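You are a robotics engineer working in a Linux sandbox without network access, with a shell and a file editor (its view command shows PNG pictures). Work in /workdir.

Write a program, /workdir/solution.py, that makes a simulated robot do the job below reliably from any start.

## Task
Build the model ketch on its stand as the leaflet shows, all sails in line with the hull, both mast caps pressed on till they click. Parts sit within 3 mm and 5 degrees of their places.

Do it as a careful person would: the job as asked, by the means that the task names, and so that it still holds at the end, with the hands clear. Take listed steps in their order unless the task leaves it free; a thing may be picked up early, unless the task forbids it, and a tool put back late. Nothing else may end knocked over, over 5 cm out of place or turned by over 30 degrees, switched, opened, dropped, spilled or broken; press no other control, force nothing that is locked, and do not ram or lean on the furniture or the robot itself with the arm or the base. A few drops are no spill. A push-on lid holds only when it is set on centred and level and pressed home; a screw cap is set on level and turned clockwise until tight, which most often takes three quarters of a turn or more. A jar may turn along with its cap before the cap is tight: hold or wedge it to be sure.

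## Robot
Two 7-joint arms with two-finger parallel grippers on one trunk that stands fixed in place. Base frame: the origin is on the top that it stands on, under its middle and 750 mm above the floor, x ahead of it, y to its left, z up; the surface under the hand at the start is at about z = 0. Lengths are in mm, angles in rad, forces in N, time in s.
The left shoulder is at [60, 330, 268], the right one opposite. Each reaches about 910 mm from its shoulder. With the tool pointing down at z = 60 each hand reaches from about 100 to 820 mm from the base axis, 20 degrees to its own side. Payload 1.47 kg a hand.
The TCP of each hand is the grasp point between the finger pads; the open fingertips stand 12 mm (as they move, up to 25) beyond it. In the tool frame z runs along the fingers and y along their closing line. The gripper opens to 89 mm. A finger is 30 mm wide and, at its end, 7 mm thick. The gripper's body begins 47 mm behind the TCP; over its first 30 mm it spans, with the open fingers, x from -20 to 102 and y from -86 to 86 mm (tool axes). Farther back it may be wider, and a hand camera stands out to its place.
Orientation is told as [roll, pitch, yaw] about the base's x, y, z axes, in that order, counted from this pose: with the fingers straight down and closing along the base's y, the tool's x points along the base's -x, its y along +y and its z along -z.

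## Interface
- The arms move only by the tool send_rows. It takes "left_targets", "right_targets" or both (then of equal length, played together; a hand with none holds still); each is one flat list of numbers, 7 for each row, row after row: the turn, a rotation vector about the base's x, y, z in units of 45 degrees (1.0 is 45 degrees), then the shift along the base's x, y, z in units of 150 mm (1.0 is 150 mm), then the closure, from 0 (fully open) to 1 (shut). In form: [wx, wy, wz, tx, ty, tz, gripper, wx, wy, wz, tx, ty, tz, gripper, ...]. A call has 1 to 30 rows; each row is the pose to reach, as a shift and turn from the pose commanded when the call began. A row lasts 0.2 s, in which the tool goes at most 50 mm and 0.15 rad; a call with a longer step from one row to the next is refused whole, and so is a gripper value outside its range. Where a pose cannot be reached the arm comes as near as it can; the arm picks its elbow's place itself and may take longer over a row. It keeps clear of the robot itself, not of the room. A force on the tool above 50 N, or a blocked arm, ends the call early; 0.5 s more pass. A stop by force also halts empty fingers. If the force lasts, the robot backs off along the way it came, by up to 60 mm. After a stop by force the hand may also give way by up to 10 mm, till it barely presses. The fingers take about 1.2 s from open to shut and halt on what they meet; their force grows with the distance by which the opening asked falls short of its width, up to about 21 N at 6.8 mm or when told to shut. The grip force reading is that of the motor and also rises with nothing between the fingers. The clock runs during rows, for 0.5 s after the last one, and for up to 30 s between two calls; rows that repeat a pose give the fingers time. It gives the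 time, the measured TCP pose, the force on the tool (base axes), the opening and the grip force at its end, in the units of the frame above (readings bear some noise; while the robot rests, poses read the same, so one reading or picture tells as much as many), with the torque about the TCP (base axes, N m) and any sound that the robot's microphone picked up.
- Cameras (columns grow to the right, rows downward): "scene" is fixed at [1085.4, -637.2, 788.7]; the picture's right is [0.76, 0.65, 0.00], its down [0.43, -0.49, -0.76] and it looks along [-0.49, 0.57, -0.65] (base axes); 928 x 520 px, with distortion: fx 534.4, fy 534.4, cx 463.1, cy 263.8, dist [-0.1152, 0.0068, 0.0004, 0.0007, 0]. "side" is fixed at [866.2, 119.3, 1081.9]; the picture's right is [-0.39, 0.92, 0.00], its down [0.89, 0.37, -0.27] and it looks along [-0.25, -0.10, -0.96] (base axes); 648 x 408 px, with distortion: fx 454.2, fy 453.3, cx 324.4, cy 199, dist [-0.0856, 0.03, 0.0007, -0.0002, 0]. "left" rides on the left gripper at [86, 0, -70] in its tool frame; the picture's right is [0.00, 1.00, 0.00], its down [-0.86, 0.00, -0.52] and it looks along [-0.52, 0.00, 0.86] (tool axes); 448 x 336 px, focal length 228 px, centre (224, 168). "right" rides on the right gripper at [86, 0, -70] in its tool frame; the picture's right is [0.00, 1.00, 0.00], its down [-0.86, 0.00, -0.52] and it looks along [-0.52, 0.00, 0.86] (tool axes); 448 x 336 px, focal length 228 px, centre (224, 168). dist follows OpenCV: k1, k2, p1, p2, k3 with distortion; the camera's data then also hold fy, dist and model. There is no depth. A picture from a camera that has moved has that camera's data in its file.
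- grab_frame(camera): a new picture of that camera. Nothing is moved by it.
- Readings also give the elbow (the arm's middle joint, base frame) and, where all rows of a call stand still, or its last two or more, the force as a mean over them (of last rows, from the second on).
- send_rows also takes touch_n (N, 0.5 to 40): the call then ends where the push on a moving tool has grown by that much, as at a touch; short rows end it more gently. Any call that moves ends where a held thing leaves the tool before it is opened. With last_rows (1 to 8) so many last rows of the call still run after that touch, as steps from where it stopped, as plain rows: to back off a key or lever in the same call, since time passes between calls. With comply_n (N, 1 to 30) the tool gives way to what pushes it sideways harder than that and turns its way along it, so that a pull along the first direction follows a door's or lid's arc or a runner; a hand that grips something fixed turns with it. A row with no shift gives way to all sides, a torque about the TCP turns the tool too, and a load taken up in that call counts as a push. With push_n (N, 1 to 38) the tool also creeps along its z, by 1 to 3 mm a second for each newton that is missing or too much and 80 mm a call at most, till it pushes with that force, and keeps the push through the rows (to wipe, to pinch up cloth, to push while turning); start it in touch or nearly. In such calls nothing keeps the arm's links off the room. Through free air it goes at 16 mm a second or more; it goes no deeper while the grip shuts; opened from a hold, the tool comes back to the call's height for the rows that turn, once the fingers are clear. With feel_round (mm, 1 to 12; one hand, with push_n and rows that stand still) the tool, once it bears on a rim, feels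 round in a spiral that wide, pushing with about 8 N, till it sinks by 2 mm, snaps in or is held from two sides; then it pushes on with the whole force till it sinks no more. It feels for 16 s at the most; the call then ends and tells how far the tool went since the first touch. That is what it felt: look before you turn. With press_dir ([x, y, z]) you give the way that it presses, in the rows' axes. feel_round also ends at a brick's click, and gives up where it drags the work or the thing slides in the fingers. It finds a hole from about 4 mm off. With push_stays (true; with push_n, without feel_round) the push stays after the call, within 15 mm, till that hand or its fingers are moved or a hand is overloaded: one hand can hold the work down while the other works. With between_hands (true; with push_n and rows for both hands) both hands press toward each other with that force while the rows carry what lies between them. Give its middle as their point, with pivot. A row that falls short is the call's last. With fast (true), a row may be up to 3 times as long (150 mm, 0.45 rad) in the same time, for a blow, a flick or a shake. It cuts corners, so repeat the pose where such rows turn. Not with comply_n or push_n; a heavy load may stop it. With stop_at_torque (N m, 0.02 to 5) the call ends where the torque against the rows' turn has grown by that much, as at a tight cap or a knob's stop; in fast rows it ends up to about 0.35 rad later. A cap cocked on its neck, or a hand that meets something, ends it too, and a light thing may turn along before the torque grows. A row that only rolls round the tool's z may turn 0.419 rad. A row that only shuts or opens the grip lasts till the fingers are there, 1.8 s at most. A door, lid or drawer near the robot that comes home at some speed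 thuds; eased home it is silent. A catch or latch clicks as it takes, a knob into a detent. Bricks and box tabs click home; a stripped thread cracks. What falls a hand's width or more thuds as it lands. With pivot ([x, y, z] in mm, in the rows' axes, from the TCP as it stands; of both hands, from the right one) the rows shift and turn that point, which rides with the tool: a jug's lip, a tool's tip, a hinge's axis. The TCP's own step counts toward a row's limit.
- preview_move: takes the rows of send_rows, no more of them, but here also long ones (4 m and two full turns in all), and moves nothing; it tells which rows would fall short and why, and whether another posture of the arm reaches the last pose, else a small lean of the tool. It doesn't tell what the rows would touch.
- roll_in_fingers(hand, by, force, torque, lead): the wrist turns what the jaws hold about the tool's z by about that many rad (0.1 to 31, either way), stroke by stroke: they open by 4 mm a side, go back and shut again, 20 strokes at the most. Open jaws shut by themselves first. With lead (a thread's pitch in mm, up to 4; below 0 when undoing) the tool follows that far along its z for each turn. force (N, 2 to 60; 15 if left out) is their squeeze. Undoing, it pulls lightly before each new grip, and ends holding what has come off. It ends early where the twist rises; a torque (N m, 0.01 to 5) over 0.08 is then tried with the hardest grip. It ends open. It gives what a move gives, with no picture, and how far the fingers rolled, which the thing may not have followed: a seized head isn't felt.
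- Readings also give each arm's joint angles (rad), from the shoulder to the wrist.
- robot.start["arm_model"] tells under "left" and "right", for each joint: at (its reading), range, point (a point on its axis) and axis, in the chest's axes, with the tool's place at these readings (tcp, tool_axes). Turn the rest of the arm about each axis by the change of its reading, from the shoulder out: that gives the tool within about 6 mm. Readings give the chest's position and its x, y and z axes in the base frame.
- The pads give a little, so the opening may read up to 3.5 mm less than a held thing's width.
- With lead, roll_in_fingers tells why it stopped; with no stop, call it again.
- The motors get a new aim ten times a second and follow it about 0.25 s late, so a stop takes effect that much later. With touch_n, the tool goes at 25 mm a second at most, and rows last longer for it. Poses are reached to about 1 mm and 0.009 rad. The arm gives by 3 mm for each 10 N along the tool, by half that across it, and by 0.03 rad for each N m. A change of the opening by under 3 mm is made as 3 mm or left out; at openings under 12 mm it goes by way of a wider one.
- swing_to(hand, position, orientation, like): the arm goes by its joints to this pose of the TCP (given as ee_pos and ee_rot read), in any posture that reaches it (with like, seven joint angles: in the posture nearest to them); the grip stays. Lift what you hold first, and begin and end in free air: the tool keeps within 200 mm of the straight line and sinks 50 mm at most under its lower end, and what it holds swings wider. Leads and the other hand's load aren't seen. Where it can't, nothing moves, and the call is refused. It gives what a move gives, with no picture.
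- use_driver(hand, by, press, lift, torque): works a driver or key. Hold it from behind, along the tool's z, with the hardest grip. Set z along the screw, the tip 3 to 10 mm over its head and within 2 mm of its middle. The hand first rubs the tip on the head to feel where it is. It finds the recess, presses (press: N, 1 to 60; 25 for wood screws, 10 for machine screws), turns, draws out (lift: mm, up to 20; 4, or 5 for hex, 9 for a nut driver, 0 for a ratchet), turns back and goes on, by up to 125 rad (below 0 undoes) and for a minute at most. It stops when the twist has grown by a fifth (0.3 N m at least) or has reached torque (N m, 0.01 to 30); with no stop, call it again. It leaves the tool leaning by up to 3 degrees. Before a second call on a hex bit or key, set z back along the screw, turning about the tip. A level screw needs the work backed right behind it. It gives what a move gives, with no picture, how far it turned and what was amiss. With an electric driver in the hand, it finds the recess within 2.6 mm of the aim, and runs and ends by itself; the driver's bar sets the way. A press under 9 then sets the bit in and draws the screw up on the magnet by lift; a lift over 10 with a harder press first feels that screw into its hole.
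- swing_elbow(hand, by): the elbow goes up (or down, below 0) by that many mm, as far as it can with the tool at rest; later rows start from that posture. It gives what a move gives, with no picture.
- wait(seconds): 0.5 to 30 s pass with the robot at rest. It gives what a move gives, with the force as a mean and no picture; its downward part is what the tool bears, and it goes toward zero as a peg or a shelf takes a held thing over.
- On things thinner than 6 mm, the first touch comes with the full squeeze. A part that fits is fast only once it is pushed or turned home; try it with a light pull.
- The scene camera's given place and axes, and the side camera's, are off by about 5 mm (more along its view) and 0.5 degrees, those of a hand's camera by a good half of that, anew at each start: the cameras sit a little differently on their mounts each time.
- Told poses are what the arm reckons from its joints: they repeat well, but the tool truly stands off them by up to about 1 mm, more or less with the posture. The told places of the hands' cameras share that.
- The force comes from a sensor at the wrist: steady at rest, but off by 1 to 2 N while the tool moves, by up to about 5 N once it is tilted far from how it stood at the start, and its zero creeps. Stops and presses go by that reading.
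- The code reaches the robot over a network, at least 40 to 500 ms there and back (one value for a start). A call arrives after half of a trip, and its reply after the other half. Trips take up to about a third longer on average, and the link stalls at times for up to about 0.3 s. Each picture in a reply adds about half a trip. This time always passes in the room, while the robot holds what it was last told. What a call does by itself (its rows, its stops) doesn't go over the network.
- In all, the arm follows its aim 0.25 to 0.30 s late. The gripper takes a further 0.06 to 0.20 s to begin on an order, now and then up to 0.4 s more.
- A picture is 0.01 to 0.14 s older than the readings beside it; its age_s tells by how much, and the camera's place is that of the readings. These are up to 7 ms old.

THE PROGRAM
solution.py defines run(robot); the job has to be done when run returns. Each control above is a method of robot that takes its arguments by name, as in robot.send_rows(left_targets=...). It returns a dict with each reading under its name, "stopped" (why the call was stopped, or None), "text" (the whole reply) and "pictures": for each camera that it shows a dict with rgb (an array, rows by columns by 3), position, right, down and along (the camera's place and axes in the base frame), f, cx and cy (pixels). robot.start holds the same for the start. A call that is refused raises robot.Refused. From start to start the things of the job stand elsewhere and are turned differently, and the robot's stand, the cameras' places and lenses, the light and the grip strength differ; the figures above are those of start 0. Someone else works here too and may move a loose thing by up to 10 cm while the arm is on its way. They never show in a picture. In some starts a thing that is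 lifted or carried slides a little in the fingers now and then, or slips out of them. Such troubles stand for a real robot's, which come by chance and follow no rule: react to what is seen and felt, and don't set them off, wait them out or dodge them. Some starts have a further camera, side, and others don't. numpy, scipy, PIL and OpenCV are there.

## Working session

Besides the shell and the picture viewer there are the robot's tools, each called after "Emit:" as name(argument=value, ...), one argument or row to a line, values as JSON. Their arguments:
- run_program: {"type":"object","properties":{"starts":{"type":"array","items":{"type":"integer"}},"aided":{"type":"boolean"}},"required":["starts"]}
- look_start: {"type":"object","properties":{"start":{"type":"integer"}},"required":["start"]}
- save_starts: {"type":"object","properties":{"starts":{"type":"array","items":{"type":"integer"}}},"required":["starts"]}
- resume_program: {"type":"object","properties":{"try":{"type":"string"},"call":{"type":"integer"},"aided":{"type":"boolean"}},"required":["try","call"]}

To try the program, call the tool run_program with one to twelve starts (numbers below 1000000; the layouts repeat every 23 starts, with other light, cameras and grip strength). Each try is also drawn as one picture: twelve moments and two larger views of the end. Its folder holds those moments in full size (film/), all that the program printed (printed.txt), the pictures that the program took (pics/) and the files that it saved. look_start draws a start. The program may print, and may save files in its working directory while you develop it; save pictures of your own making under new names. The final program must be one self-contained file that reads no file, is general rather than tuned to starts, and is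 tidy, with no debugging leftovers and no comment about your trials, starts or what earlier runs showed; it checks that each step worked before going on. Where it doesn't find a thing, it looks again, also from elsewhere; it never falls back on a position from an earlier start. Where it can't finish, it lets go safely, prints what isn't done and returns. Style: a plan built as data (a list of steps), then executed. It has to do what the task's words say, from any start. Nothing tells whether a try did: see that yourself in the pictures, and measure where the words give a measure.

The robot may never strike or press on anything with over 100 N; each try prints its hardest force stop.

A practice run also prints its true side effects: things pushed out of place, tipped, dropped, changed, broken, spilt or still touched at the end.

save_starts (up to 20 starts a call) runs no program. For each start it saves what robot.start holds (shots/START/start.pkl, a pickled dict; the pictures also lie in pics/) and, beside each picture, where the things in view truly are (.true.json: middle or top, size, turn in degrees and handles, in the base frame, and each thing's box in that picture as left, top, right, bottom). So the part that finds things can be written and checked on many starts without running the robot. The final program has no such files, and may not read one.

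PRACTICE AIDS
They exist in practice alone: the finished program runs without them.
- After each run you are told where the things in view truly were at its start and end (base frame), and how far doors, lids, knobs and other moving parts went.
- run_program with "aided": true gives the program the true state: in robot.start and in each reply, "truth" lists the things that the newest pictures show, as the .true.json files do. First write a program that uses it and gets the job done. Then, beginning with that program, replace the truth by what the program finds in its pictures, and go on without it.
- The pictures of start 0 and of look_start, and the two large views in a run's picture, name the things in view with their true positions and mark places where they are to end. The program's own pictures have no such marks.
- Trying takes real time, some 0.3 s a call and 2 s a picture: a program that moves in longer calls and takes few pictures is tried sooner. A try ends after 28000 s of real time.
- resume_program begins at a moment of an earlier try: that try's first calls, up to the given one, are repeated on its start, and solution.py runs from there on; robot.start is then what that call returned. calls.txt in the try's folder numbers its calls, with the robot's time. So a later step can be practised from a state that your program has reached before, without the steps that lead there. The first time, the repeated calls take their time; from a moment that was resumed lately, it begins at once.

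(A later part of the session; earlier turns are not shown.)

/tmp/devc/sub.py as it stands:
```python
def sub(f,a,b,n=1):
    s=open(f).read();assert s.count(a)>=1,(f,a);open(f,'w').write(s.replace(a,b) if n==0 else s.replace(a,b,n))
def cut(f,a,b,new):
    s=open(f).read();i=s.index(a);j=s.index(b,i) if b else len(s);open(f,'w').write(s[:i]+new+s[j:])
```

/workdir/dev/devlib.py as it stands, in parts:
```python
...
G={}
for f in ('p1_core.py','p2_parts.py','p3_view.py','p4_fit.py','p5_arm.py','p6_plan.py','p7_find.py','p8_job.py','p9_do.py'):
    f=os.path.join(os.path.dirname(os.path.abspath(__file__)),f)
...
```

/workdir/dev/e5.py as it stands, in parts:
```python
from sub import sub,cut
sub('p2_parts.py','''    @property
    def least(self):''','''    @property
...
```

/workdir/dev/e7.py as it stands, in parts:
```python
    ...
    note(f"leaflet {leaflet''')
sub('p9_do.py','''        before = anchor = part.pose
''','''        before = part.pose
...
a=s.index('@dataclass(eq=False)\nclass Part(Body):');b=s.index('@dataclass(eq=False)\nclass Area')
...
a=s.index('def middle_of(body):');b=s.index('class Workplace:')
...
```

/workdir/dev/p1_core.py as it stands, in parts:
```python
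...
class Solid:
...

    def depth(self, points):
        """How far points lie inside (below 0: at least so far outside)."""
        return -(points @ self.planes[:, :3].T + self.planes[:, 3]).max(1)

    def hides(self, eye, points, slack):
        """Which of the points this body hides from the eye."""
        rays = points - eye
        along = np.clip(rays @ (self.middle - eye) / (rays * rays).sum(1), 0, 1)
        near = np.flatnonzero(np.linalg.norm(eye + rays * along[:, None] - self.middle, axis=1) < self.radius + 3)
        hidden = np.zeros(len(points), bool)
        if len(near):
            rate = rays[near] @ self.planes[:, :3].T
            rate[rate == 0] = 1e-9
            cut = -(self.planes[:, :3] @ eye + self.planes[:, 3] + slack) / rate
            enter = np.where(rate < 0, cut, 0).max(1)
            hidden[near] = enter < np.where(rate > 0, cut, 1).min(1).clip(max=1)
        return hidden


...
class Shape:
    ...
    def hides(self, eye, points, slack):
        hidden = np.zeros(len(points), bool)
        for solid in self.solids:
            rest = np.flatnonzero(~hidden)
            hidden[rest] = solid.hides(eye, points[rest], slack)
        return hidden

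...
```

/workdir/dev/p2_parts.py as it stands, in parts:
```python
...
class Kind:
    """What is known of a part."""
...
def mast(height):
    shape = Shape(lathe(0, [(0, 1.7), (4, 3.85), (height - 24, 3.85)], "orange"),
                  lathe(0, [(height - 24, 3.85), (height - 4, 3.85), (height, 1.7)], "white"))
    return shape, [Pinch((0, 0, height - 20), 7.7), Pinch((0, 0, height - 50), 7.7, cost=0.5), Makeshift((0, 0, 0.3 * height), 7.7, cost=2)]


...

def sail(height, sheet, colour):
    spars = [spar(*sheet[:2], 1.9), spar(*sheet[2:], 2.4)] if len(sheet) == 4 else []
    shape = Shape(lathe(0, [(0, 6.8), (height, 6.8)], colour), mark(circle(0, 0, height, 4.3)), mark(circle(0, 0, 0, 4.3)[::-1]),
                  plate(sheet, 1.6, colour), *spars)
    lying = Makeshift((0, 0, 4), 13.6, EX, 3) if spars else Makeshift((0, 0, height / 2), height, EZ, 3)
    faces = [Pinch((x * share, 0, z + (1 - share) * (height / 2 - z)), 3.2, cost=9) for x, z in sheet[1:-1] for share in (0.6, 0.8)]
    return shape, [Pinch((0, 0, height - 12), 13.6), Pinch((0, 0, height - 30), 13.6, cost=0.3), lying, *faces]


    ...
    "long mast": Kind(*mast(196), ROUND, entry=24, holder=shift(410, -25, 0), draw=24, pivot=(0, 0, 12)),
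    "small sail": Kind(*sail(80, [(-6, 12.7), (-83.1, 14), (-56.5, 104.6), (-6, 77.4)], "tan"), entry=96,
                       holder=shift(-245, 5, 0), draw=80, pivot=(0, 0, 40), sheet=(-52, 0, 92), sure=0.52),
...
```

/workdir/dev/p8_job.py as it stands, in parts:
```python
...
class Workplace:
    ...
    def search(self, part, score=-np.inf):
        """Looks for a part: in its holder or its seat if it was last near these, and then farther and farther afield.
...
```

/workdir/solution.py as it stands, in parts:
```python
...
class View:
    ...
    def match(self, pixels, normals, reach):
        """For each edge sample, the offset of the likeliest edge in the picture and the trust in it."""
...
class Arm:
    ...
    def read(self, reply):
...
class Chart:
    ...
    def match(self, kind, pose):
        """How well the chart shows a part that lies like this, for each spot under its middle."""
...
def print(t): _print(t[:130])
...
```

```bash
cd /workdir/dev; cat > final.py <<'EOF'
import ast,glob,re,builtins,collections
src=''.join(open(f).read() for f in sorted(glob.glob('p[1-9]_*.py')))
src=''.join(l for l in src.splitlines(True) if not re.match(r'\s*note\(',l))
open('../solution.py','w').write(src)
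tree=ast.parse(src)
loads=collections.Counter(n.id for n in ast.walk(tree) if isinstance(n,ast.Name) and isinstance(n.ctx,ast.Load))
attrs=collections.Counter(n.attr for n in ast.walk(tree) if isinstance(n,ast.Attribute) and isinstance(n.ctx,ast.Load))
top=set()
for n in tree.body:
    if isinstance(n,(ast.FunctionDef,ast.ClassDef)): top.add(n.name)
    elif isinstance(n,(ast.Import,ast.ImportFrom)): top|={a.asname or a.name for a in n.names}
    else: top|={m.id for m in ast.walk(n) if isinstance(m,ast.Name) and isinstance(m.ctx,ast.Store)}
print('unused top',[n for n in top if not loads[n]])
for c in tree.body:
    if isinstance(c,ast.ClassDef):
        for m in c.body:
            name=m.name if isinstance(m,ast.FunctionDef) else m.target.id if isinstance(m,ast.AnnAssign) else None
            if name and not attrs[name] and not name.startswith('__'): print('unused member',c.name,name)
print('stored only',{n.attr for n in ast.walk(tree) if isinstance(n,ast.Attribute) and isinstance(n.ctx,ast.Store) and not attrs[n.attr]})
def funcs(t):
    for n in t.body:
        if isinstance(n,ast.FunctionDef): yield n
        elif isinstance(n,ast.ClassDef): yield from funcs(n)
for f in funcs(tree):
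    st={n.id for n in ast.walk(f) if isinstance(n,ast.Name) and isinstance(n.ctx,ast.Store)}|{a.arg for a in ast.walk(f) if isinstance(a,ast.arg)}|{n.name for n in ast.walk(f) if isinstance(n,(ast.FunctionDef,ast.ExceptHandler)) and n is not f}
    ld={n.id for n in ast.walk(f) if isinstance(n,ast.Name) and isinstance(n.ctx,ast.Load)}
    un=st-ld-{'_','self',None}
    if un: print('unused in',f.name,un)
    ud=ld-st-top-set(dir(builtins))
    if ud: print('UNDEFINED in',f.name,ud)
    sh=st&top
    if sh: print('shadows in',f.name,sh)
print(len(src.splitlines()),'lines; longest',max(map(len,src.splitlines())))
EOF
python final.py; cat t45.py
```

```text
unused top ['run']
unused member Solid depth
unused member Workplace get_ready
unused member Job check
unused member Job press
unused member Job trim
stored only set()
shadows in shift {'z', 'y', 'x'}
shadows in gap {'a'}
shadows in between {'a'}
shadows in flat {'z'}
shadows in __init__ {'r'}
shadows in rectangle {'z'}
shadows in circle {'a', 'z', 'y', 'x'}
shadows in box {'z', 'y'}
shadows in lathe {'z', 'r', 'y', 'x'}
shadows in plate {'z', 'y', 'x'}
shadows in __init__ {'n'}
shadows in skin {'pitch', 'n'}
shadows in finger_poses {'a'}
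shadows in waterline {'z'}
shadows in lens {'z'}
shadows in mast {'height'}
shadows in spar {'z', 'x'}
shadows in sail {'z', 'height', 'x'}
shadows in hollow {'y', 'x'}
shadows in hull_pinches {'z', 'x'}
shadows in match {'a'}
shadows in grid {'r'}
shadows in __init__ {'x'}
shadows in read {'name'}
shadows in __init__ {'a'}
shadows in arm_clearance {'a'}
shadows in line_clearance {'a'}
shadows in leg {'roll'}
shadows in route {'height'}
shadows in mismatch {'a'}
shadows in __init__ {'height', 'y', 'x'}
shadows in find_tray {'a', 'y', 'x'}
shadows in find_leaflet {'a', 'y', 'x'}
shadows in leaning {'a'}
shadows in spun {'a'}
shadows in strangeness {'tint'}
shadows in __init__ {'pitch'}
shadows in level {'z'}
shadows in __init__ {'name'}
shadows in postures {'a'}
shadows in straddles {'height', 'yaw'}
shadows in pushes {'height', 'yaw'}
shadows in toppling {'a'}
shadows in swivelled {'a'}
shadows in __init__ {'name'}
shadows in get_ready {'a'}
shadows in examine {'a'}
shadows in fit_seat {'a', 'sail'}
shadows in find_stand {'a'}
shadows in fit_seated {'a'}
shadows in check_hold {'a'}
shadows in reach_in {'sweep'}
shadows in push {'sweep'}
shadows in press {'pitch', 'yaw'}
shadows in trim {'sail'}
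2663 lines; longest 152
"offline dry run of the whole plan from the truth files"
from t15 import *
import devlib,json
def T(s):
    out={}
    for f in sorted(glob.glob('/workdir/shots/%d/*.true.json'%s)+glob.glob('/workdir/shots/%d/*/*.true.json'%s)):
        t=json.load(open(f));t=t if isinstance(t,list) else t.get('things',t)
        for x in t:
            if 'centre' in x: out.setdefault(x['name'],x)
    return out
def job_for(s):
    class R: start=pickle.load(open('../shots/%d/start.pkl'%s,'rb'))
    job=Job(R());t=T(s);m=t['long mast']['centre']
    job.set_board(shift(m[0]-25,m[1]-410,11)@turn(EZ,90));job.stand.pose=job.board.pose
    pic=R.start['pictures']['scene'];job.leaflet.pose=find_leaflet([View(pic,Body(camera_pose(pic)))],job.board.pose)
    for a in job.arms: a.pose=a.aim=job.home(a);a.wind=float(Posture(a.shoulder,a.pose).wind)
    for n in ('red hull','blue hull','cask','hatch','dinghy','cabin','lifebuoy','main cap'):
        p=job.parts[n];x=t[TN.get(n,n)];c=np.array(x['centre'],float)
        pose=shift(*c)@turn(EZ,x['yaw'])@(turn(EY,90) if x['tilt']>80 else np.eye(4))@shift(*-p.shape.middle)
        p.pose=lowered(p.shape,pose,ground(job.board.pose,c))
        if 5<x['tilt']<80:
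            L=leaning(job.board.pose,p.shape,pose)
            if L: p.pose=min(L,key=lambda q:abs(angle(q[:3,2],EZ)-x['tilt']))
    return job
row=[]
devlib.note=lambda t,p=None: None
Job.locate=lambda s,p:None
def fly(job,arm,goal,what):
    try: route(arm,goal,job.room(arm))
    except NoWay: row.append('NOWAY(%s)'%what)
    arm.pose=arm.aim=goal;arm.wind=float(Posture(arm.shoulder,goal).wind)
def take(s,p,t):
    arm=t.arm;p.pose=p.pose@t.first;tool=p.pose@t.grasp;o=s.other(arm);o.pose=o.aim=s.home(o);o.wind=float(Posture(o.shoulder,o.pose).wind)
    arm.opening=t.opening;fly(s,arm,tool@shift(z=-BACK_OFF),'to '+p.name)
    arm.pose=arm.aim=shift(*s.way_out(p))@tool;arm.opening=t.pinch.width
    p.pose,p.support,arm.held,p.handy=inv(t.grasp),None,p,False
def lay(s,arm,pose,tr,sup):
    p=arm.held;fly(s,arm,shift(z=20+25*p.kind.large)@pose@inv(p.pose),'lay '+p.name)
    arm.pose=arm.aim=pose@inv(p.pose)@shift(z=-BACK_OFF);arm.held=None;p.pose=pose;p.support=sup
    row.append('%s>%s'%(p.name[:5],middle_of(p)[:2].round().astype(int)))
Job.shove=lambda s,p:row.append('SHOVE(%s)'%p.name)
Job.take=take;Job.lay=lay
if __name__=='__main__':
  for s in map(int,sys.argv[1:]):
    job=job_for(s);t0=time.time();row.clear()
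    for p in job.parts.values():
        if p.pose is None: continue
        for o in job.parts.values():
            if not o.built and not o.handy and o.pose is not None: job.make_handy(o,o is p)
        tr=job.direct(p)
        if not tr or tr.cost>13: row.append('[%s %s]'%(p.name,tr and '%.0f'%tr.cost))
        if tr:
            take(job,p,tr);a=tr.arm;k=p.kind
            fly(job,a,shift(z=10)@job.goal(p)@shift(*np.subtract(k.berth,np.multiply(k.way,k.entry+3)))@tr.last@inv(p.pose),'put '+p.name)
            a.pose=a.aim=job.goal(p)@tr.last@inv(p.pose)@shift(z=-BACK_OFF);a.held=None
        p.pose=job.goal(p);p.built=True;p.support='seat'
    print(s,*row,'%.0fs'%(time.time()-t0),flush=True)
```

```bash
cd /workdir/dev; cat > e8.py <<'EOF'
from sub import sub,cut
cut('p1_core.py','    def depth(self, points):','    def hides(self, eye, points, slack):','')
sub('p2_parts.py','def sail(height','def sleeved(height')
sub('p2_parts.py','Kind(*sail(','Kind(*sleeved(',0)
sub('p2_parts.py','''def sleeved(height, sheet, colour):
''','''def sleeved(height, sheet, colour):
    """The shape and the pinches of a sail that has a sleeve for its mast."""
''')
s=open('p9_do.py').read()
import re
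s=re.sub(r'\bsweep\b','stroke',s)
open('p9_do.py','w').write(s)
EOF
python e8.py; grep -n "stroke" p9_do.py; ./b.sh; timeout 200 python t45.py 5; python final.py | grep -v shadows; grep -n "note\|traceback" ../solution.py
```

```text
364:    def reach_in(self, poses, costs, opening, bodies, stroke=None, pushed=None):
367:        stroke: a shift for which it needs room from there on, if it is to push one of the bodies.
375:                onward = stack(lambda s: shift(*stroke * s) @ poses[k], np.linspace(1, 0.2, 5)) if pushed else [poses[k] @ shift(z=3)]
405:        stroke = move + 10 * unit(move)
406:        arm, pose = self.reach_in(shift(z=2.5) @ poses, costs, 0, self.bodies(), stroke, part)
415:        arm.follow([shift(*stroke) @ start], touch_n=6)
5 red h>[ 450 -516] blue >[450 342] cask>[ 372 -568] lifeb>[ 372 -490] main >[372 238] [bowsprit 14] [main cap 15] 85s
unused top ['run']
unused member Workplace get_ready
unused member Job check
unused member Job press
unused member Job trim
stored only set()
2660 lines; longest 152
```

Emit:
run_program(
  starts=[115,116,118,119,120,122],
)

```text
start 115: the program ran to its end; ended at 6112 s after 3446 calls; force stops 0; side effects: none; picture: runs/040_start115/film.png
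truly, at the start (base frame, mm): red lower hull middle [675.0, -280.0, 28.0], turned 90.0 degrees; blue upper hull middle [706.0, 162.0, 34.0], turned 100.0 degrees; rudder middle [600.0, -402.0, 49.0], turned 90.0 degrees; bowsprit middle [600.0, 259.0, 25.0], turned -90.0 degrees; deck cabin middle [590.0, -490.0, 15.0], turned 164.0 degrees; lifebuoy middle [646.0, -59.0, 15.0], turned -24.0 degrees; water cask middle [595.0, -200.0, 21.0], turned -97.0 degrees; dinghy middle [542.0, 157.0, 19.0], turned -85.0 degrees; fore hatch middle [581.0, -249.0, 18.0], turned 116.0 degrees; long mast middle [525.0, 345.0, 109.0], turned 90.0 degrees; short mast middle [525.0, -445.0, 71.0], turned 90.0 degrees; large sail middle [410.0, -346.0, 75.0], turned 90.0 degrees; topsail middle [410.0, 306.0, 42.0], turned 90.0 degrees; small sail middle [495.0, -349.0, 63.0], turned 90.0 degrees; foresail middle [490.0, 238.0, 84.0], turned 90.0 degrees; mast cap middle [708.0, -43.0, 18.0], turned -34.0 degrees
truly, at the end (base frame, mm): red lower hull middle [500.0, -59.0, 58.0], turned 90.0 degrees; blue upper hull middle [500.0, -59.0, 88.0], turned 90.0 degrees; rudder middle [500.0, -209.0, 78.0], turned 90.0 degrees; bowsprit middle [501.0, 104.0, 91.0], turned -151.0 degrees; deck cabin middle [500.0, -126.0, 101.0], turned 90.0 degrees; lifebuoy middle [500.0, -127.0, 111.0], turned -53.0 degrees; water cask middle [500.0, -93.0, 97.0], turned -87.0 degrees; dinghy middle [500.0, -51.0, 95.0], turned -90.0 degrees; fore hatch middle [501.0, 12.0, 94.0], turned 89.0 degrees; long mast middle [328.0, -50.0, 4.0], turned 3.0 degrees; short mast middle [500.0, -160.0, 147.0], turned -68.0 degrees; large sail middle [572.0, -70.0, 47.0], turned 80.0 degrees; topsail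 middle [610.0, -69.0, 25.0], turned 91.0 degrees; small sail middle [502.0, -199.0, 162.0], turned 93.0 degrees; foresail middle [490.0, 239.0, 84.0], turned 90.0 degrees; mast cap middle [708.0, -43.0, 18.0], turned -34.0 degrees
Setback: the lifebuoy slipped out
Setback: the large sail does not sit right
Setback: the large sail is nowhere to be seen
Setback: the large sail is nowhere to be seen
Setback: the topsail does not sit right
Setback: the topsail does not sit right
Setback: the topsail does not sit right
Setback: no grasp serves for the topsail
Setback: no grasp serves for the topsail
Setback: the topsail does not sit right
Setback: the topsail does not sit right
Stopped: the topsail does not sit right. Not done: fit topsail, fit foresail, fit mizzen cap, press mizzen cap, fit main cap, press main cap, check rudder, check bowsprit, check cask, check hatch, check dinghy, check cabin, check lifebuoy, check foresail, trim small sail, trim topsail, trim large sail

start 116: the program ran to its end; ended at 2593 s after 1531 calls; force stops 0; side effects: none; picture: runs/040_start116/film.png
truly, at the start (base frame, mm): red lower hull middle [725.0, -280.0, 28.0], turned 90.0 degrees; blue upper hull middle [725.0, 180.0, 34.0], turned 90.0 degrees; rudder middle [650.0, -402.0, 49.0], turned 90.0 degrees; bowsprit middle [650.0, 259.0, 25.0], turned -82.0 degrees; deck cabin middle [618.0, -312.0, 25.0], turned -87.0 degrees; lifebuoy middle [707.0, -103.0, 15.0], turned -119.0 degrees; water cask middle [656.0, -201.0, 21.0], turned -142.0 degrees; dinghy middle [780.0, -77.0, 14.0], turned 98.0 degrees; fore hatch middle [600.0, 125.0, 18.0], turned -138.0 degrees; long mast middle [575.0, 345.0, 109.0], turned 90.0 degrees; short mast middle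 [575.0, -445.0, 71.0], turned 90.0 degrees; large sail middle [460.0, -346.0, 75.0], turned 90.0 degrees; topsail middle [460.0, 306.0, 42.0], turned 90.0 degrees; small sail middle [545.0, -349.0, 63.0], turned 90.0 degrees; foresail middle [540.0, 238.0, 84.0], turned 90.0 degrees; mast cap middle [666.0, 136.0, 18.0], turned 44.0 degrees
truly, at the end (base frame, mm): red lower hull middle [550.0, -59.0, 58.0], turned 90.0 degrees; blue upper hull middle [550.0, -59.0, 88.0], turned 90.0 degrees; rudder middle [551.0, -210.0, 78.0], turned 90.0 degrees; bowsprit middle [549.0, 103.0, 91.0], turned -53.0 degrees; deck cabin middle [550.0, -127.0, 101.0], turned 90.0 degrees; lifebuoy middle [549.0, -127.0, 111.0], turned 153.0 degrees; water cask middle [550.0, -94.0, 97.0], turned -119.0 degrees; dinghy middle [550.0, -52.0, 95.0], turned 90.0 degrees; fore hatch middle [550.0, 11.0, 94.0], turned 90.0 degrees; long mast middle [550.0, -17.0, 185.0], turned -143.0 degrees; short mast middle [551.0, -161.0, 147.0], turned -65.0 degrees; large sail middle [551.0, -78.0, 174.0], turned 91.0 degrees; topsail middle [550.0, -57.0, 236.0], turned 90.0 degrees; small sail middle [549.0, -200.0, 162.0], turned 88.0 degrees; foresail middle [550.0, 72.0, 160.0], turned 90.0 degrees; mast cap middle [551.0, -163.0, 204.0], turned -165.0 degrees
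The ketch is built.

start 118: the program ran to its end; ended at 1906 s after 1432 calls; force stops 0; side effects: none; picture: runs/040_start118/film.png
truly, at the start (base frame, mm): red lower hull middle [725.0, -380.0, 28.0], turned 90.0 degrees; blue upper hull middle [760.0, 197.0, 34.0], turned 88.0 degrees; rudder middle [650.0, -502.0, 49.0], turned 90.0 degrees; bowsprit middle [650.0, 159.0, 25.0], turned -92.0 degrees; deck cabin middle [604.0, -370.0, 25.0], turned -78.0 degrees; lifebuoy middle [722.0, -202.0, 15.0], turned 163.0 degrees; water cask middle [756.0, -64.0, 21.0], turned 1.0 degrees; dinghy middle [761.0, -136.0, 19.0], turned 165.0 degrees; fore hatch middle [675.0, -154.0, 18.0], turned -110.0 degrees; long mast middle [575.0, 245.0, 109.0], turned 90.0 degrees; short mast middle [575.0, -545.0, 71.0], turned 90.0 degrees; large sail middle [460.0, -446.0, 75.0], turned 90.0 degrees; topsail middle [460.0, 206.0, 42.0], turned 90.0 degrees; small sail middle [545.0, -449.0, 63.0], turned 90.0 degrees; foresail middle [540.0, 138.0, 84.0], turned 90.0 degrees; mast cap middle [689.0, 51.0, 18.0], turned -27.0 degrees
truly, at the end (base frame, mm): red lower hull middle [550.0, -159.0, 58.0], turned 90.0 degrees; blue upper hull middle [550.0, -159.0, 88.0], turned 90.0 degrees; rudder middle [550.0, -310.0, 78.0], turned 90.0 degrees; bowsprit middle [549.0, 3.0, 91.0], turned -47.0 degrees; deck cabin middle [550.0, -227.0, 101.0], turned 90.0 degrees; lifebuoy middle [550.0, -228.0, 111.0], turned 179.0 degrees; water cask middle [550.0, -194.0, 97.0], turned -118.0 degrees; dinghy middle [550.0, -151.0, 95.0], turned 90.0 degrees; fore hatch middle [550.0, -89.0, 94.0], turned 90.0 degrees; long mast middle [549.0, -117.0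, 185.0], turned 63.0 degrees; short mast middle [550.0, -261.0, 147.0], turned 159.0 degrees; large sail middle [551.0, -178.0, 175.0], turned 91.0 degrees; topsail middle [548.0, -157.0, 236.0], turned 89.0 degrees; small sail middle [550.0, -300.0, 162.0], turned 90.0 degrees; foresail middle [550.0, -28.0, 160.0], turned 90.0 degrees; mast cap middle [550.0, -262.0, 204.0], turned -167.0 degrees
Setback: the foresail does not sit right
The ketch is built.

start 119: the program ran to its end; ended at 1934 s after 1420 calls; force stops 0; side effects: none; picture: runs/040_start119/film.png
truly, at the start (base frame, mm): red lower hull middle [625.0, -330.0, 28.0], turned 90.0 degrees; blue upper hull middle [625.0, 130.0, 34.0], turned 90.0 degrees; rudder middle [550.0, -452.0, 49.0], turned 90.0 degrees; bowsprit middle [550.0, 209.0, 25.0], turned -79.0 degrees; deck cabin middle [500.0, -443.0, 25.0], turned 177.0 degrees; lifebuoy middle [683.0, -279.0, 4.0], turned -70.0 degrees; water cask middle [560.0, -80.0, 21.0], turned 146.0 degrees; dinghy middle [510.0, -290.0, 19.0], turned 156.0 degrees; fore hatch middle [662.0, -65.0, 18.0], turned 121.0 degrees; long mast middle [475.0, 295.0, 109.0], turned 90.0 degrees; short mast middle [475.0, -495.0, 71.0], turned 90.0 degrees; large sail middle [360.0, -396.0, 75.0], turned 90.0 degrees; topsail middle [360.0, 256.0, 42.0], turned 90.0 degrees; small sail middle [445.0, -399.0, 63.0], turned 90.0 degrees; foresail middle [440.0, 188.0, 84.0], turned 90.0 degrees; mast cap middle [566.0, -272.0, 18.0], turned -1.0 degrees
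truly, at the end (base frame, mm): red lower hull middle [450.0, -110.0, 58.0], turned 90.0 degrees; blue upper hull middle [450.0, -109.0, 88.0], turned 90.0 degrees; rudder middle [451.0, -260.0, 78.0], turned 90.0 degrees; bowsprit middle [449.0, 53.0, 91.0], turned -147.0 degrees; deck cabin middle [451.0, -177.0, 101.0], turned -90.0 degrees; lifebuoy middle [451.0, -177.0, 111.0], turned -147.0 degrees; water cask middle [450.0, -144.0, 97.0], turned 51.0 degrees; dinghy middle [450.0, -102.0, 95.0], turned 90.0 degrees; fore hatch middle [450.0, -39.0, 94.0], turned 90.0 degrees; long mast middle [450.0, -67.0, 185.0], turned -78.0 degrees; short mast middle [451.0, -211.0, 147.0], turned 140.0 degrees; large sail middle [450.0, -128.0, 174.0], turned 90.0 degrees; topsail middle [450.0, -107.0, 236.0], turned 90.0 degrees; small sail middle [451.0, -250.0, 162.0], turned 91.0 degrees; foresail middle [449.0, 22.0, 160.0], turned 90.0 degrees; mast cap middle [450.0, -70.0, 280.0], turned 81.0 degrees
Setback: the mizzen cap slipped out
The ketch is built.

start 120: the program ran to its end; ended at 2389 s after 1792 calls; force stops 0; side effects: none; picture: runs/040_start120/film.png
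truly, at the start (base frame, mm): red lower hull middle [825.0, -330.0, 28.0], turned 90.0 degrees; blue upper hull middle [823.0, 119.0, 34.0], turned 90.0 degrees; rudder middle [750.0, -452.0, 49.0], turned 90.0 degrees; bowsprit middle [750.0, 209.0, 25.0], turned -76.0 degrees; deck cabin middle [706.0, -571.0, 15.0], turned -115.0 degrees; lifebuoy middle [856.0, -77.0, 15.0], turned 157.0 degrees; water cask middle [672.0, 40.0, 21.0], turned 34.0 degrees; dinghy middle [714.0, -297.0, 19.0], turned -40.0 degrees; fore hatch middle [735.0, -12.0, 18.0], turned 45.0 degrees; long mast middle [675.0, 295.0, 109.0], turned 90.0 degrees; short mast middle [675.0, -495.0, 71.0], turned 90.0 degrees; large sail middle [560.0, -396.0, 75.0], turned 90.0 degrees; topsail middle [560.0, 256.0, 42.0], turned 90.0 degrees; small sail middle [645.0, -399.0, 63.0], turned 90.0 degrees; foresail middle [640.0, 188.0, 84.0], turned 90.0 degrees; mast cap middle [669.0, 103.0, 18.0], turned -166.0 degrees
truly, at the end (base frame, mm): red lower hull middle [650.0, -110.0, 58.0], turned 90.0 degrees; blue upper hull middle [650.0, -110.0, 88.0], turned 90.0 degrees; rudder middle [650.0, -261.0, 78.0], turned 90.0 degrees; bowsprit middle [649.0, 52.0, 91.0], turned -150.0 degrees; deck cabin middle [650.0, -177.0, 101.0], turned -90.0 degrees; lifebuoy middle [650.0, -177.0, 111.0], turned 50.0 degrees; water cask middle [650.0, -144.0, 97.0], turned -64.0 degrees; dinghy middle [650.0, -102.0, 95.0], turned -90.0 degrees; fore hatch middle [650.0, -39.0, 94.0], turned 90.0 degrees; long mast middle [650.0, -68.0, 185.0], turned 94.0 degrees; short mast middle [650.0, -212.0, 147.0], turned -22.0 degrees; large sail middle [649.0, -128.0, 174.0], turned 89.0 degrees; topsail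 middle [649.0, -108.0, 236.0], turned 89.0 degrees; small sail middle [651.0, -250.0, 162.0], turned 91.0 degrees; foresail middle [650.0, 21.0, 160.0], turned 90.0 degrees; mast cap middle [650.0, -71.0, 280.0], turned 126.0 degrees
Setback: the long mast is not where it was
The ketch is built.

start 122: the program ran to its end; ended at 2372 s after 1610 calls; force stops 0; side effects: none; picture: runs/040_start122/film.png
truly, at the start (base frame, mm): red lower hull middle [699.0, -433.0, 28.0], turned -105.0 degrees; blue upper hull middle [675.0, 180.0, 34.0], turned 90.0 degrees; rudder middle [600.0, -402.0, 49.0], turned 90.0 degrees; bowsprit middle [600.0, 259.0, 25.0], turned -85.0 degrees; deck cabin middle [587.0, -507.0, 15.0], turned 172.0 degrees; lifebuoy middle [717.0, -172.0, 15.0], turned 50.0 degrees; water cask middle [705.0, -68.0, 21.0], turned 180.0 degrees; dinghy middle [558.0, 165.0, 19.0], turned 107.0 degrees; fore hatch middle [540.0, 277.0, 18.0], turned -132.0 degrees; long mast middle [525.0, 345.0, 109.0], turned 90.0 degrees; short mast middle [525.0, -445.0, 71.0], turned 90.0 degrees; large sail middle [410.0, -346.0, 75.0], turned 90.0 degrees; topsail middle [410.0, 306.0, 42.0], turned 90.0 degrees; small sail middle [495.0, -349.0, 63.0], turned 90.0 degrees; foresail middle [490.0, 238.0, 84.0], turned 90.0 degrees; mast cap middle [672.0, -76.0, 18.0], turned -97.0 degrees
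truly, at the end (base frame, mm): red lower hull middle [500.0, -59.0, 58.0], turned 90.0 degrees; blue upper hull middle [500.0, -59.0, 88.0], turned 90.0 degrees; rudder middle [500.0, -210.0, 78.0], turned 90.0 degrees; bowsprit middle [500.0, 103.0, 91.0], turned -129.0 degrees; deck cabin middle [500.0, -126.0, 101.0], turned 90.0 degrees; lifebuoy middle [500.0, -126.0, 111.0], turned -20.0 degrees; water cask middle [500.0, -94.0, 97.0], turned 90.0 degrees; dinghy middle [500.0, -52.0, 95.0], turned 89.0 degrees; fore hatch middle [500.0, 11.0, 94.0], turned 90.0 degrees; long mast middle [500.0, -17.0, 185.0], turned 60.0 degrees; short mast middle [500.0, -161.0, 147.0], turned -158.0 degrees; large sail middle [501.0, -77.0, 175.0], turned 91.0 degrees; topsail middle [500.0, -57.0, 236.0], turned 91.0 degrees; small sail middle [499.0, -199.0, 162.0], turned 89.0 degrees; foresail middle [500.0, 72.0, 160.0], turned 90.0 degrees; mast cap middle [500.0, -162.0, 204.0], turned -103.0 degrees
Setback: the blue hull does not sit right
The ketch is built.
```

View /workdir/runs/040_start115/film.png

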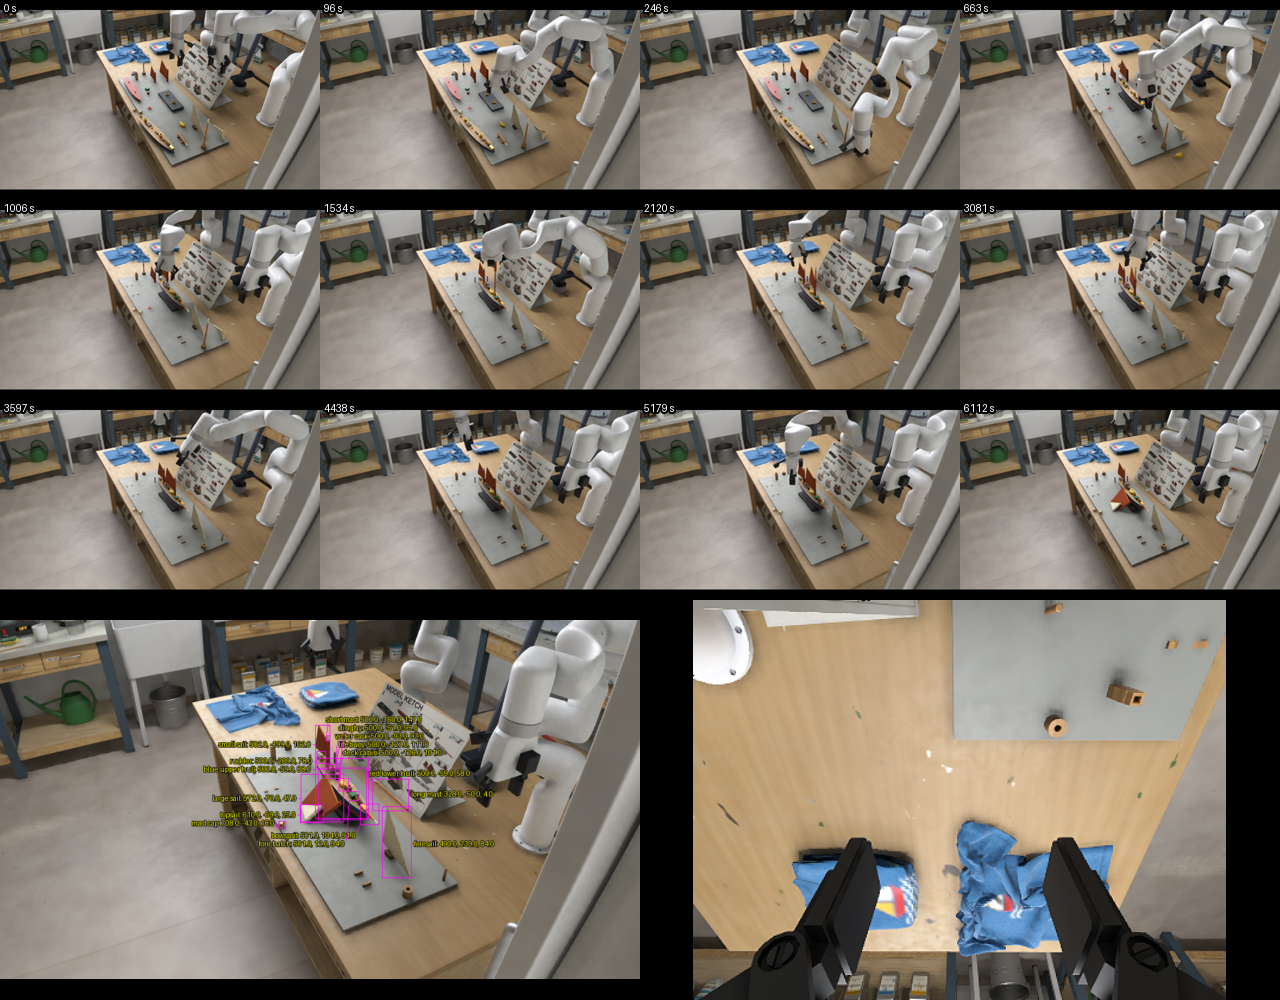

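```bash
cd /workdir/runs/040_start115; ls; ls pics | wc -l; ls pics | head -5; sed -n 1,6p calls.txt | cut -c1-250; grep -n -i "left the tool\|heard\|thud\|stopp" calls.txt | cut -c1-200 | head -40
```

```text
calls.txt
film
film.png
pics
printed.txt
solution.py
1220
000_left.json
000_left.png
000_right.json
000_right.png
000_scene.json
1 0.9 s send_rows
2 3.2 s send_rows
3 4.3 s swing_elbow
4 6.0 s send_rows
5 7.1 s send_rows
6 9.4 s send_rows
```

```bash
cd /workdir/runs/040_start115; cat pics/100_right.json 2>/dev/null | head -c 700 || ls pics | sed -n 200,204p; echo; ls film; grep -n grab_frame calls.txt | awk '{n++; if (n%20==0) print n, $1,$2}' | tr '\n' ';'; ls pics | sed -n 200,206p
```

```text
00_0s.png
01_96s.png
02_246s.png
03_663s.png
04_1006s.png
05_1534s.png
06_2120s.png
07_3081s.png
08_3597s.png
09_4438s.png
10_5179s.png
11_6112s.png
20 108:108 211.8;40 223:223 413.6;60 345:345 566.8;80 476:476 729.5;100 580:580 852.5;120 684:684 985.9;140 790:790 1146.8;160 898:898 1290.2;180 1015:1015 1434.6;200 1112:1112 1577.3;220 1221:1221 1821.0;240 1337:1337 2007.1;260 1454:1454 2208.4;280 1566:1566 2449.3;300 1670:1670 2659.1;320 1772:1772 2841.2;340 1864:1864 2975.8;360 1973:1973 3226.7;380 2094:2094 3396.4;400 2189:2189 3559.7;420 2300:2300 3751.9;440 2423:2423 3946.8;460 2543:2543 4212.3;480 2669:2669 4504.1;500 2783:2783 4777.9;520 2908:2908 5040.6;540 3044:3044 5337.9;560 3177:3177 5644.8;580 3296:3296 5839.0;600 3397:3397 6033.2;1407_right.png
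1415_right.json
1415_right.png
1424_right.json
1424_right.png
142_left.json
142_left.png
```

```bash
cd /workdir/dev; cat > sheet.py <<'EOF'
import sys,glob,re,cv2,numpy as np
run,a,b=sys.argv[1],int(sys.argv[2]),int(sys.argv[3]);w=int(sys.argv[4]) if len(sys.argv)>4 else 300;cols=int(sys.argv[5]) if len(sys.argv)>5 else 5;step=int(sys.argv[6]) if len(sys.argv)>6 else 1
fs=sorted((int(re.search(r'/(\d+)_',f.split('pics')[1]).group(1)),f) for f in glob.glob('/workdir/runs/%s/pics/*.png'%run))
fs=[f for f in fs if a<=f[0]<=b][::step];ims=[]
for n,f in fs:
    im=cv2.resize(cv2.imread(f),(w,w*3//4),interpolation=cv2.INTER_AREA if w<448 else cv2.INTER_CUBIC);cv2.putText(im,'%d%s'%(n,f.split('_')[-1][0]),(3,14),0,.5,(0,255,255),2);ims.append(im)
while len(ims)%cols: ims.append(ims[0]*0)
cv2.imwrite('/workdir/v/a.png',np.vstack([np.hstack(ims[i:i+cols]) for i in range(0,len(ims),cols)]));print([n for n,_ in fs])
EOF
python sheet.py 040_start115 1020 1240 250 6; cat ../runs/040_start115/pics/1407_right.json
```

```text
[1022, 1027, 1030, 1033, 1036, 1039, 1043, 1062, 1067, 1072, 1076, 1087, 1091, 1094, 1097, 1101, 1104, 1108, 1121, 1126, 1130, 1136, 1142, 1146, 1150, 1154, 1157, 1163, 1168, 1171, 1174, 1181, 1189, 1194, 1200, 1205, 1211, 1214, 1219, 1224, 1231, 1239]
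{"position": [645.0, -96.8, 341.5], "right": [0.0037, -1.0, 0.0003], "down": [-0.9611, -0.0035, 0.2763], "along": [-0.2763, -0.0013, -0.9611], "f": 228.1, "cx": 224.0, "cy": 168.0, "age_s": 0.026}
```

View /workdir/v/a.png

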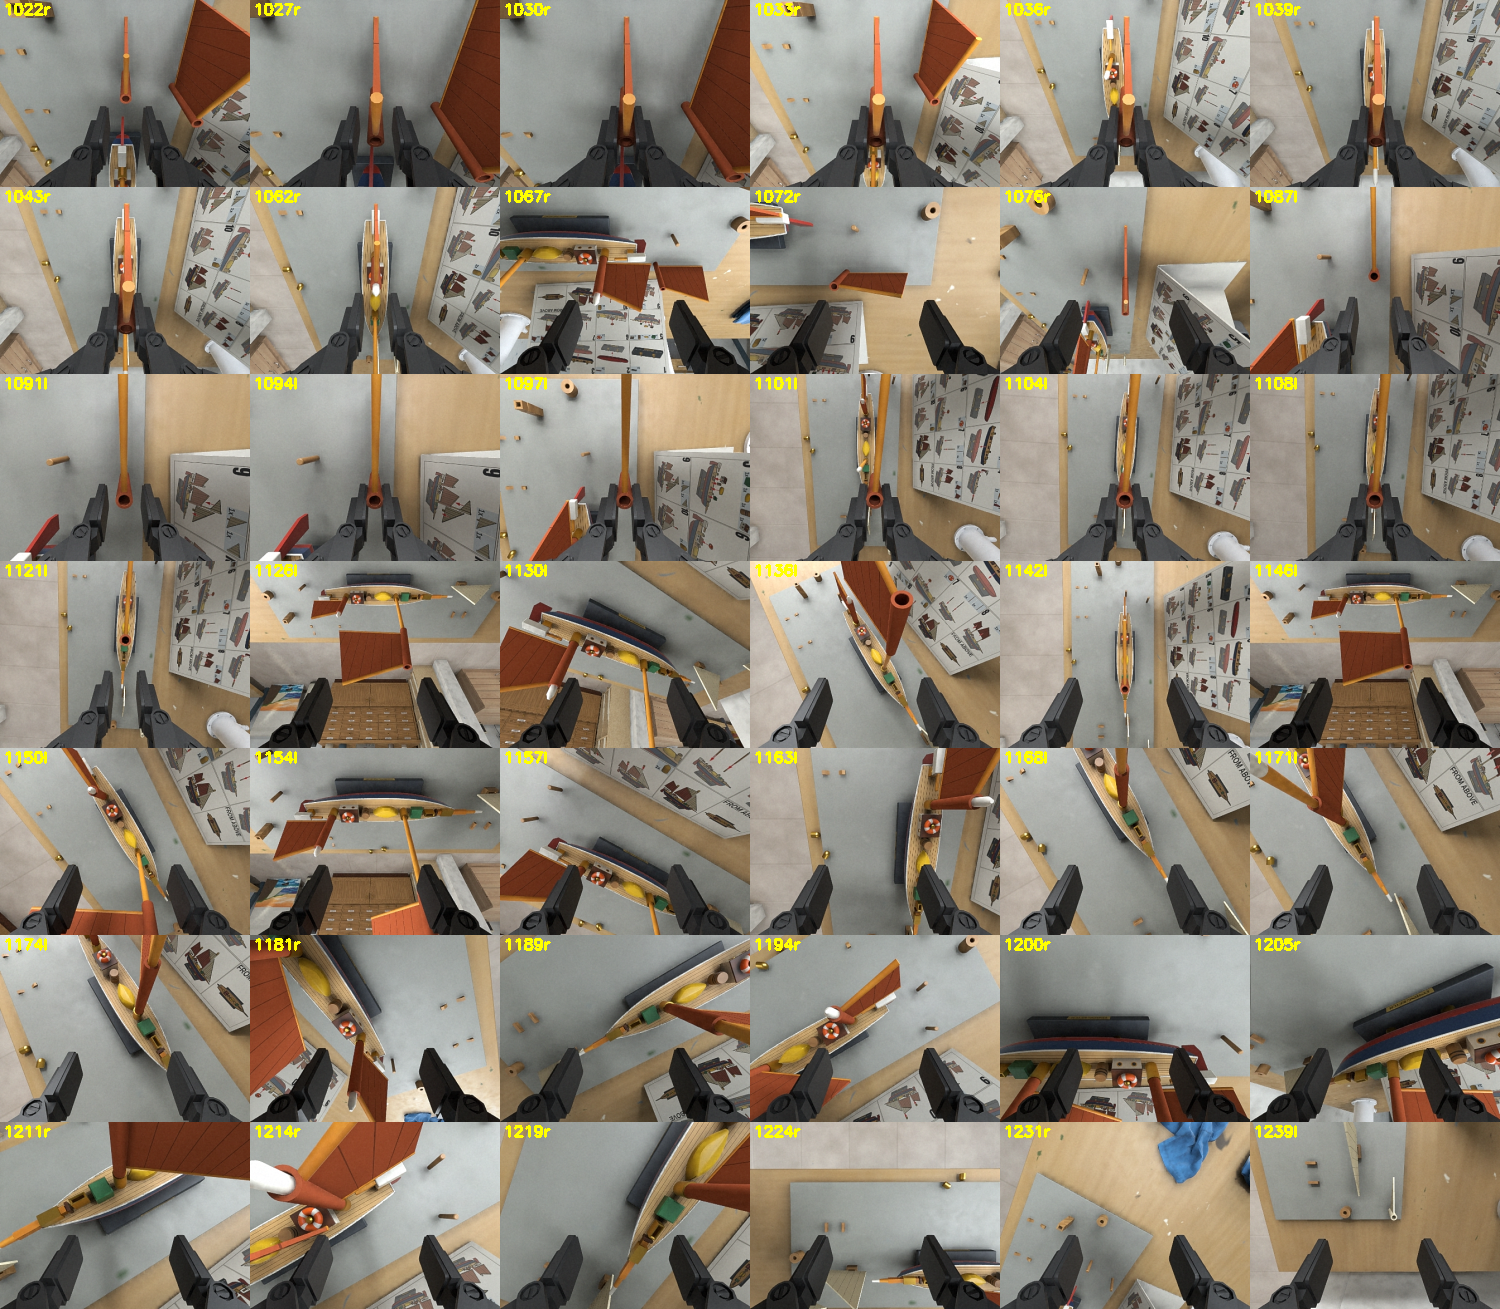

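```bash
cd /workdir/dev; sed -n 1100,1124p ../runs/040_start115/calls.txt | tr '\n' ';'; python sheet.py 040_start115 1240 2330 214 7 5
```

```text
1100 1564.5 s send_rows;1101 1565.4 s send_rows;1102 1566.5 s send_rows;1103 1567.6 s send_rows;1104 1567.8 s grab_frame;1105 1569.6 s send_rows;1106 1572.0 s send_rows;1107 1573.5 s send_rows;1108 1574.6 s send_rows;1109 1574.7 s grab_frame;1110 1576.0 s send_rows;1111 1577.2 s send_rows;1112 1577.3 s grab_frame;1113 1598.6 s send_rows;1114 1599.7 s send_rows;1115 1599.9 s grab_frame;1116 1603.2 s send_rows;1117 1604.9 s send_rows;1118 1608.1 s send_rows;1119 1609.2 s send_rows;1120 1611.1 s send_rows;1121 1612.2 s send_rows;1122 1612.4 s grab_frame;1123 1614.2 s send_rows;1124 1616.5 s send_rows;[1245, 1270, 1300, 1327, 1355, 1386, 1424, 1452, 1476, 1505, 1533, 1563, 1591, 1621, 1652, 1679, 1702, 1731, 1753, 1784, 1810, 1834, 1856, 1879, 1906, 1927, 1953, 1976, 2007, 2038, 2057, 2101, 2121, 2156, 2181, 2207, 2228, 2250, 2294, 2315]
```

View /workdir/v/a.png

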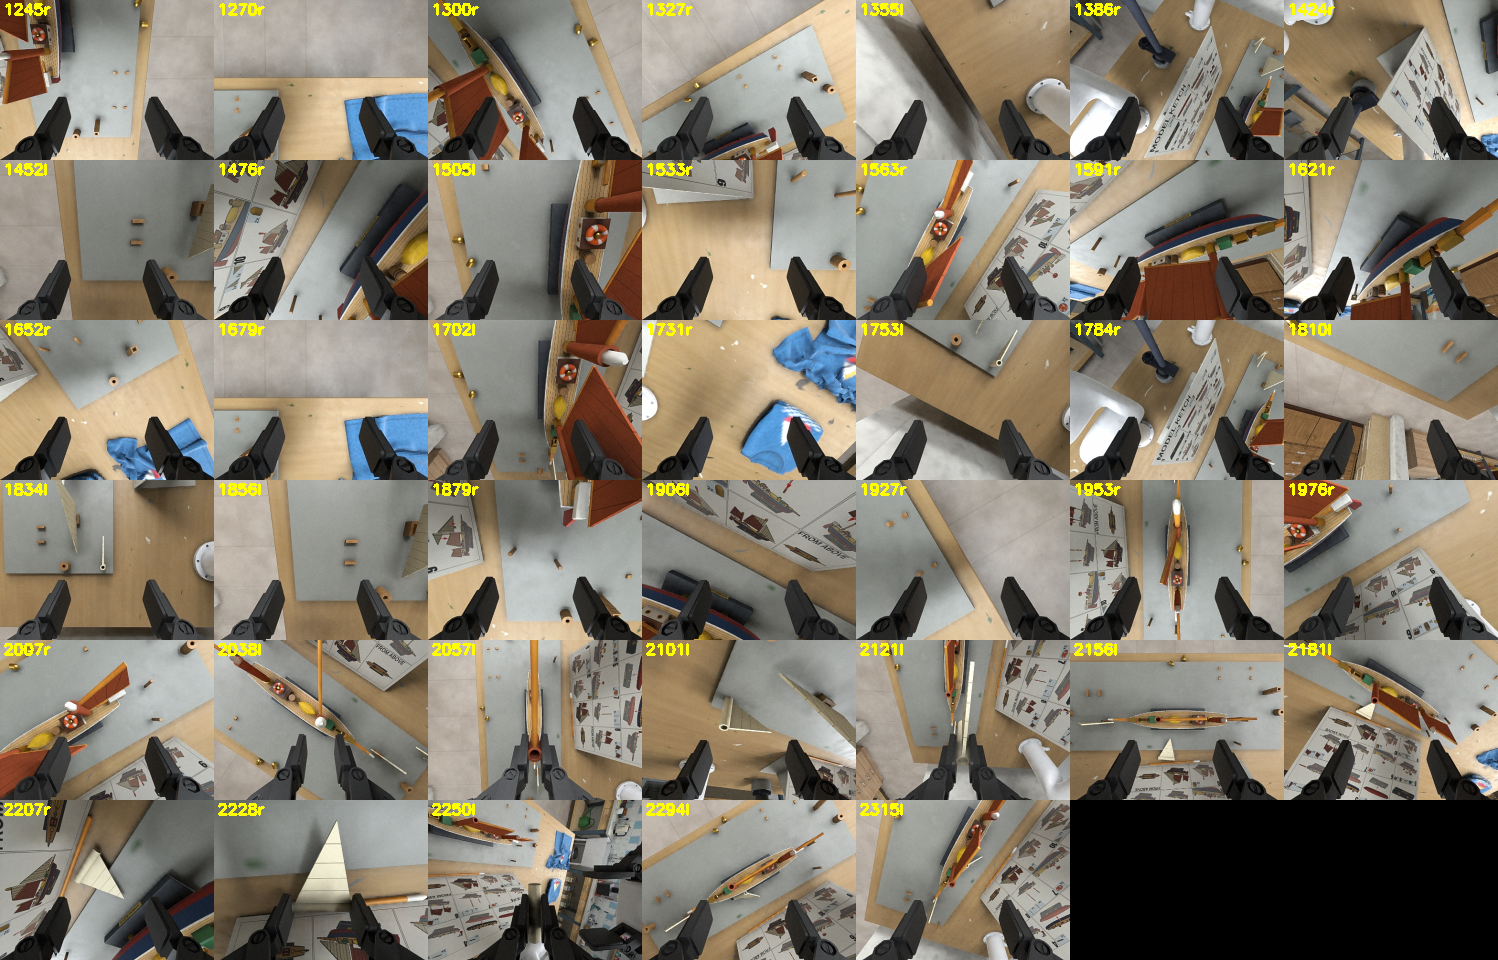

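```bash
cd /workdir/runs; for d in 02[5-9]* 03*; do [ -f $d/log.txt ] && awk -v d=$d '/== /{s=$0; sub(/.*== /,"",s)} /fed .* short/{ if (s ~ /sail/ && s !~ /fore/) {t=$0; sub(/.*short /,"",t); split(t,a," "); if (a[1]>2.5) print d, s, a[1]; else n++ }} END{printf "%d ok; ", n}' $d/log.txt; done; echo; cat ../dev/xs.py | head -30
```

```text
3 ok; 0 ok; 3 ok; 3 ok; 3 ok; 029_start0 fit large sail 2.6
2 ok; 3 ok; 3 ok; 3 ok; 3 ok; 0 ok; 3 ok; 0 ok; 3 ok; 0 ok; 0 ok; 0 ok; 0 ok; 0 ok; 0 ok; 0 ok; 3 ok; 3 ok; 0 ok; 3 ok; 033_start53 fit topsail 6.8
2 ok; 3 ok; 2 ok; 0 ok; 3 ok; 033_start63 fit topsail 21.1
2 ok; 0 ok; 2 ok; 3 ok; 3 ok; 2 ok; 1 ok; 0 ok; 0 ok; 3 ok; 3 ok; 3 ok; 2 ok; 0 ok; 0 ok; 0 ok; 0 ok; 3 ok; 3 ok; 3 ok; 3 ok; 3 ok; 3 ok; 3 ok; 0 ok; 0 ok; 3 ok; 0 ok; 0 ok; 0 ok; 
# forced drops
DROPS={};dice=np.random.default_rng();TRIES=4;LOUD=False;LOST=9
_tr=Arm.travel
def travel(self,poses):
    p=self.held
    if not(p and DROPS.get(p.name,-1)>=0): return _tr(self,poses)
    last=self.pose
    for n,q in enumerate(poses):
        DROPS[p.name]-=gap(last,q)[0];last=q
        if DROPS[p.name]<0:
            if n: _tr(self,poses[:n])
            self.held=None;self.closure=closure_for(self.opening+12);self.send([self.aim,self.aim,self.aim,self.aim,between(self.aim,q,min(1,20/max(1,gap(self.aim,q)[0]),5/max(1,gap(self.aim,q)[1])))]);self.held=p
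            note('DROP %s from %s'%(p.name,self.pose[:3,3].round()));self.grip(0);return
    return _tr(self,poses)
Arm.travel=travel
def play(job,steps,drops):
    for s in steps:
        note('== %s %s'%(s.action,s.part))
        if s.part in drops and s.action=='fit': DROPS[s.part]=dice.uniform(*drops[s.part])
        t=job.carry_out(s.action,job.parts[s.part]);DROPS.clear()
        if t:
            print('FAILED %s: %s'%(s.part,t));note('FAILED %s'%s.part)
            if 'hull' in s.part or 'mast' in s.part: break
            with suppress(Setback): job.clear()
            if any(a.held for a in job.arms): break
            job.parts[s.part].handy=True
def _run(robot):
    job=Job(robot);job.carry_out('get_ready')
    skip=('rudder','bowsprit','cask','hatch','dinghy','cabin','lifebuoy')
    job.parts={**{n:p for n,p in job.parts.items() if n not in skip},**{n:job.parts[n] for n in skip}}
```

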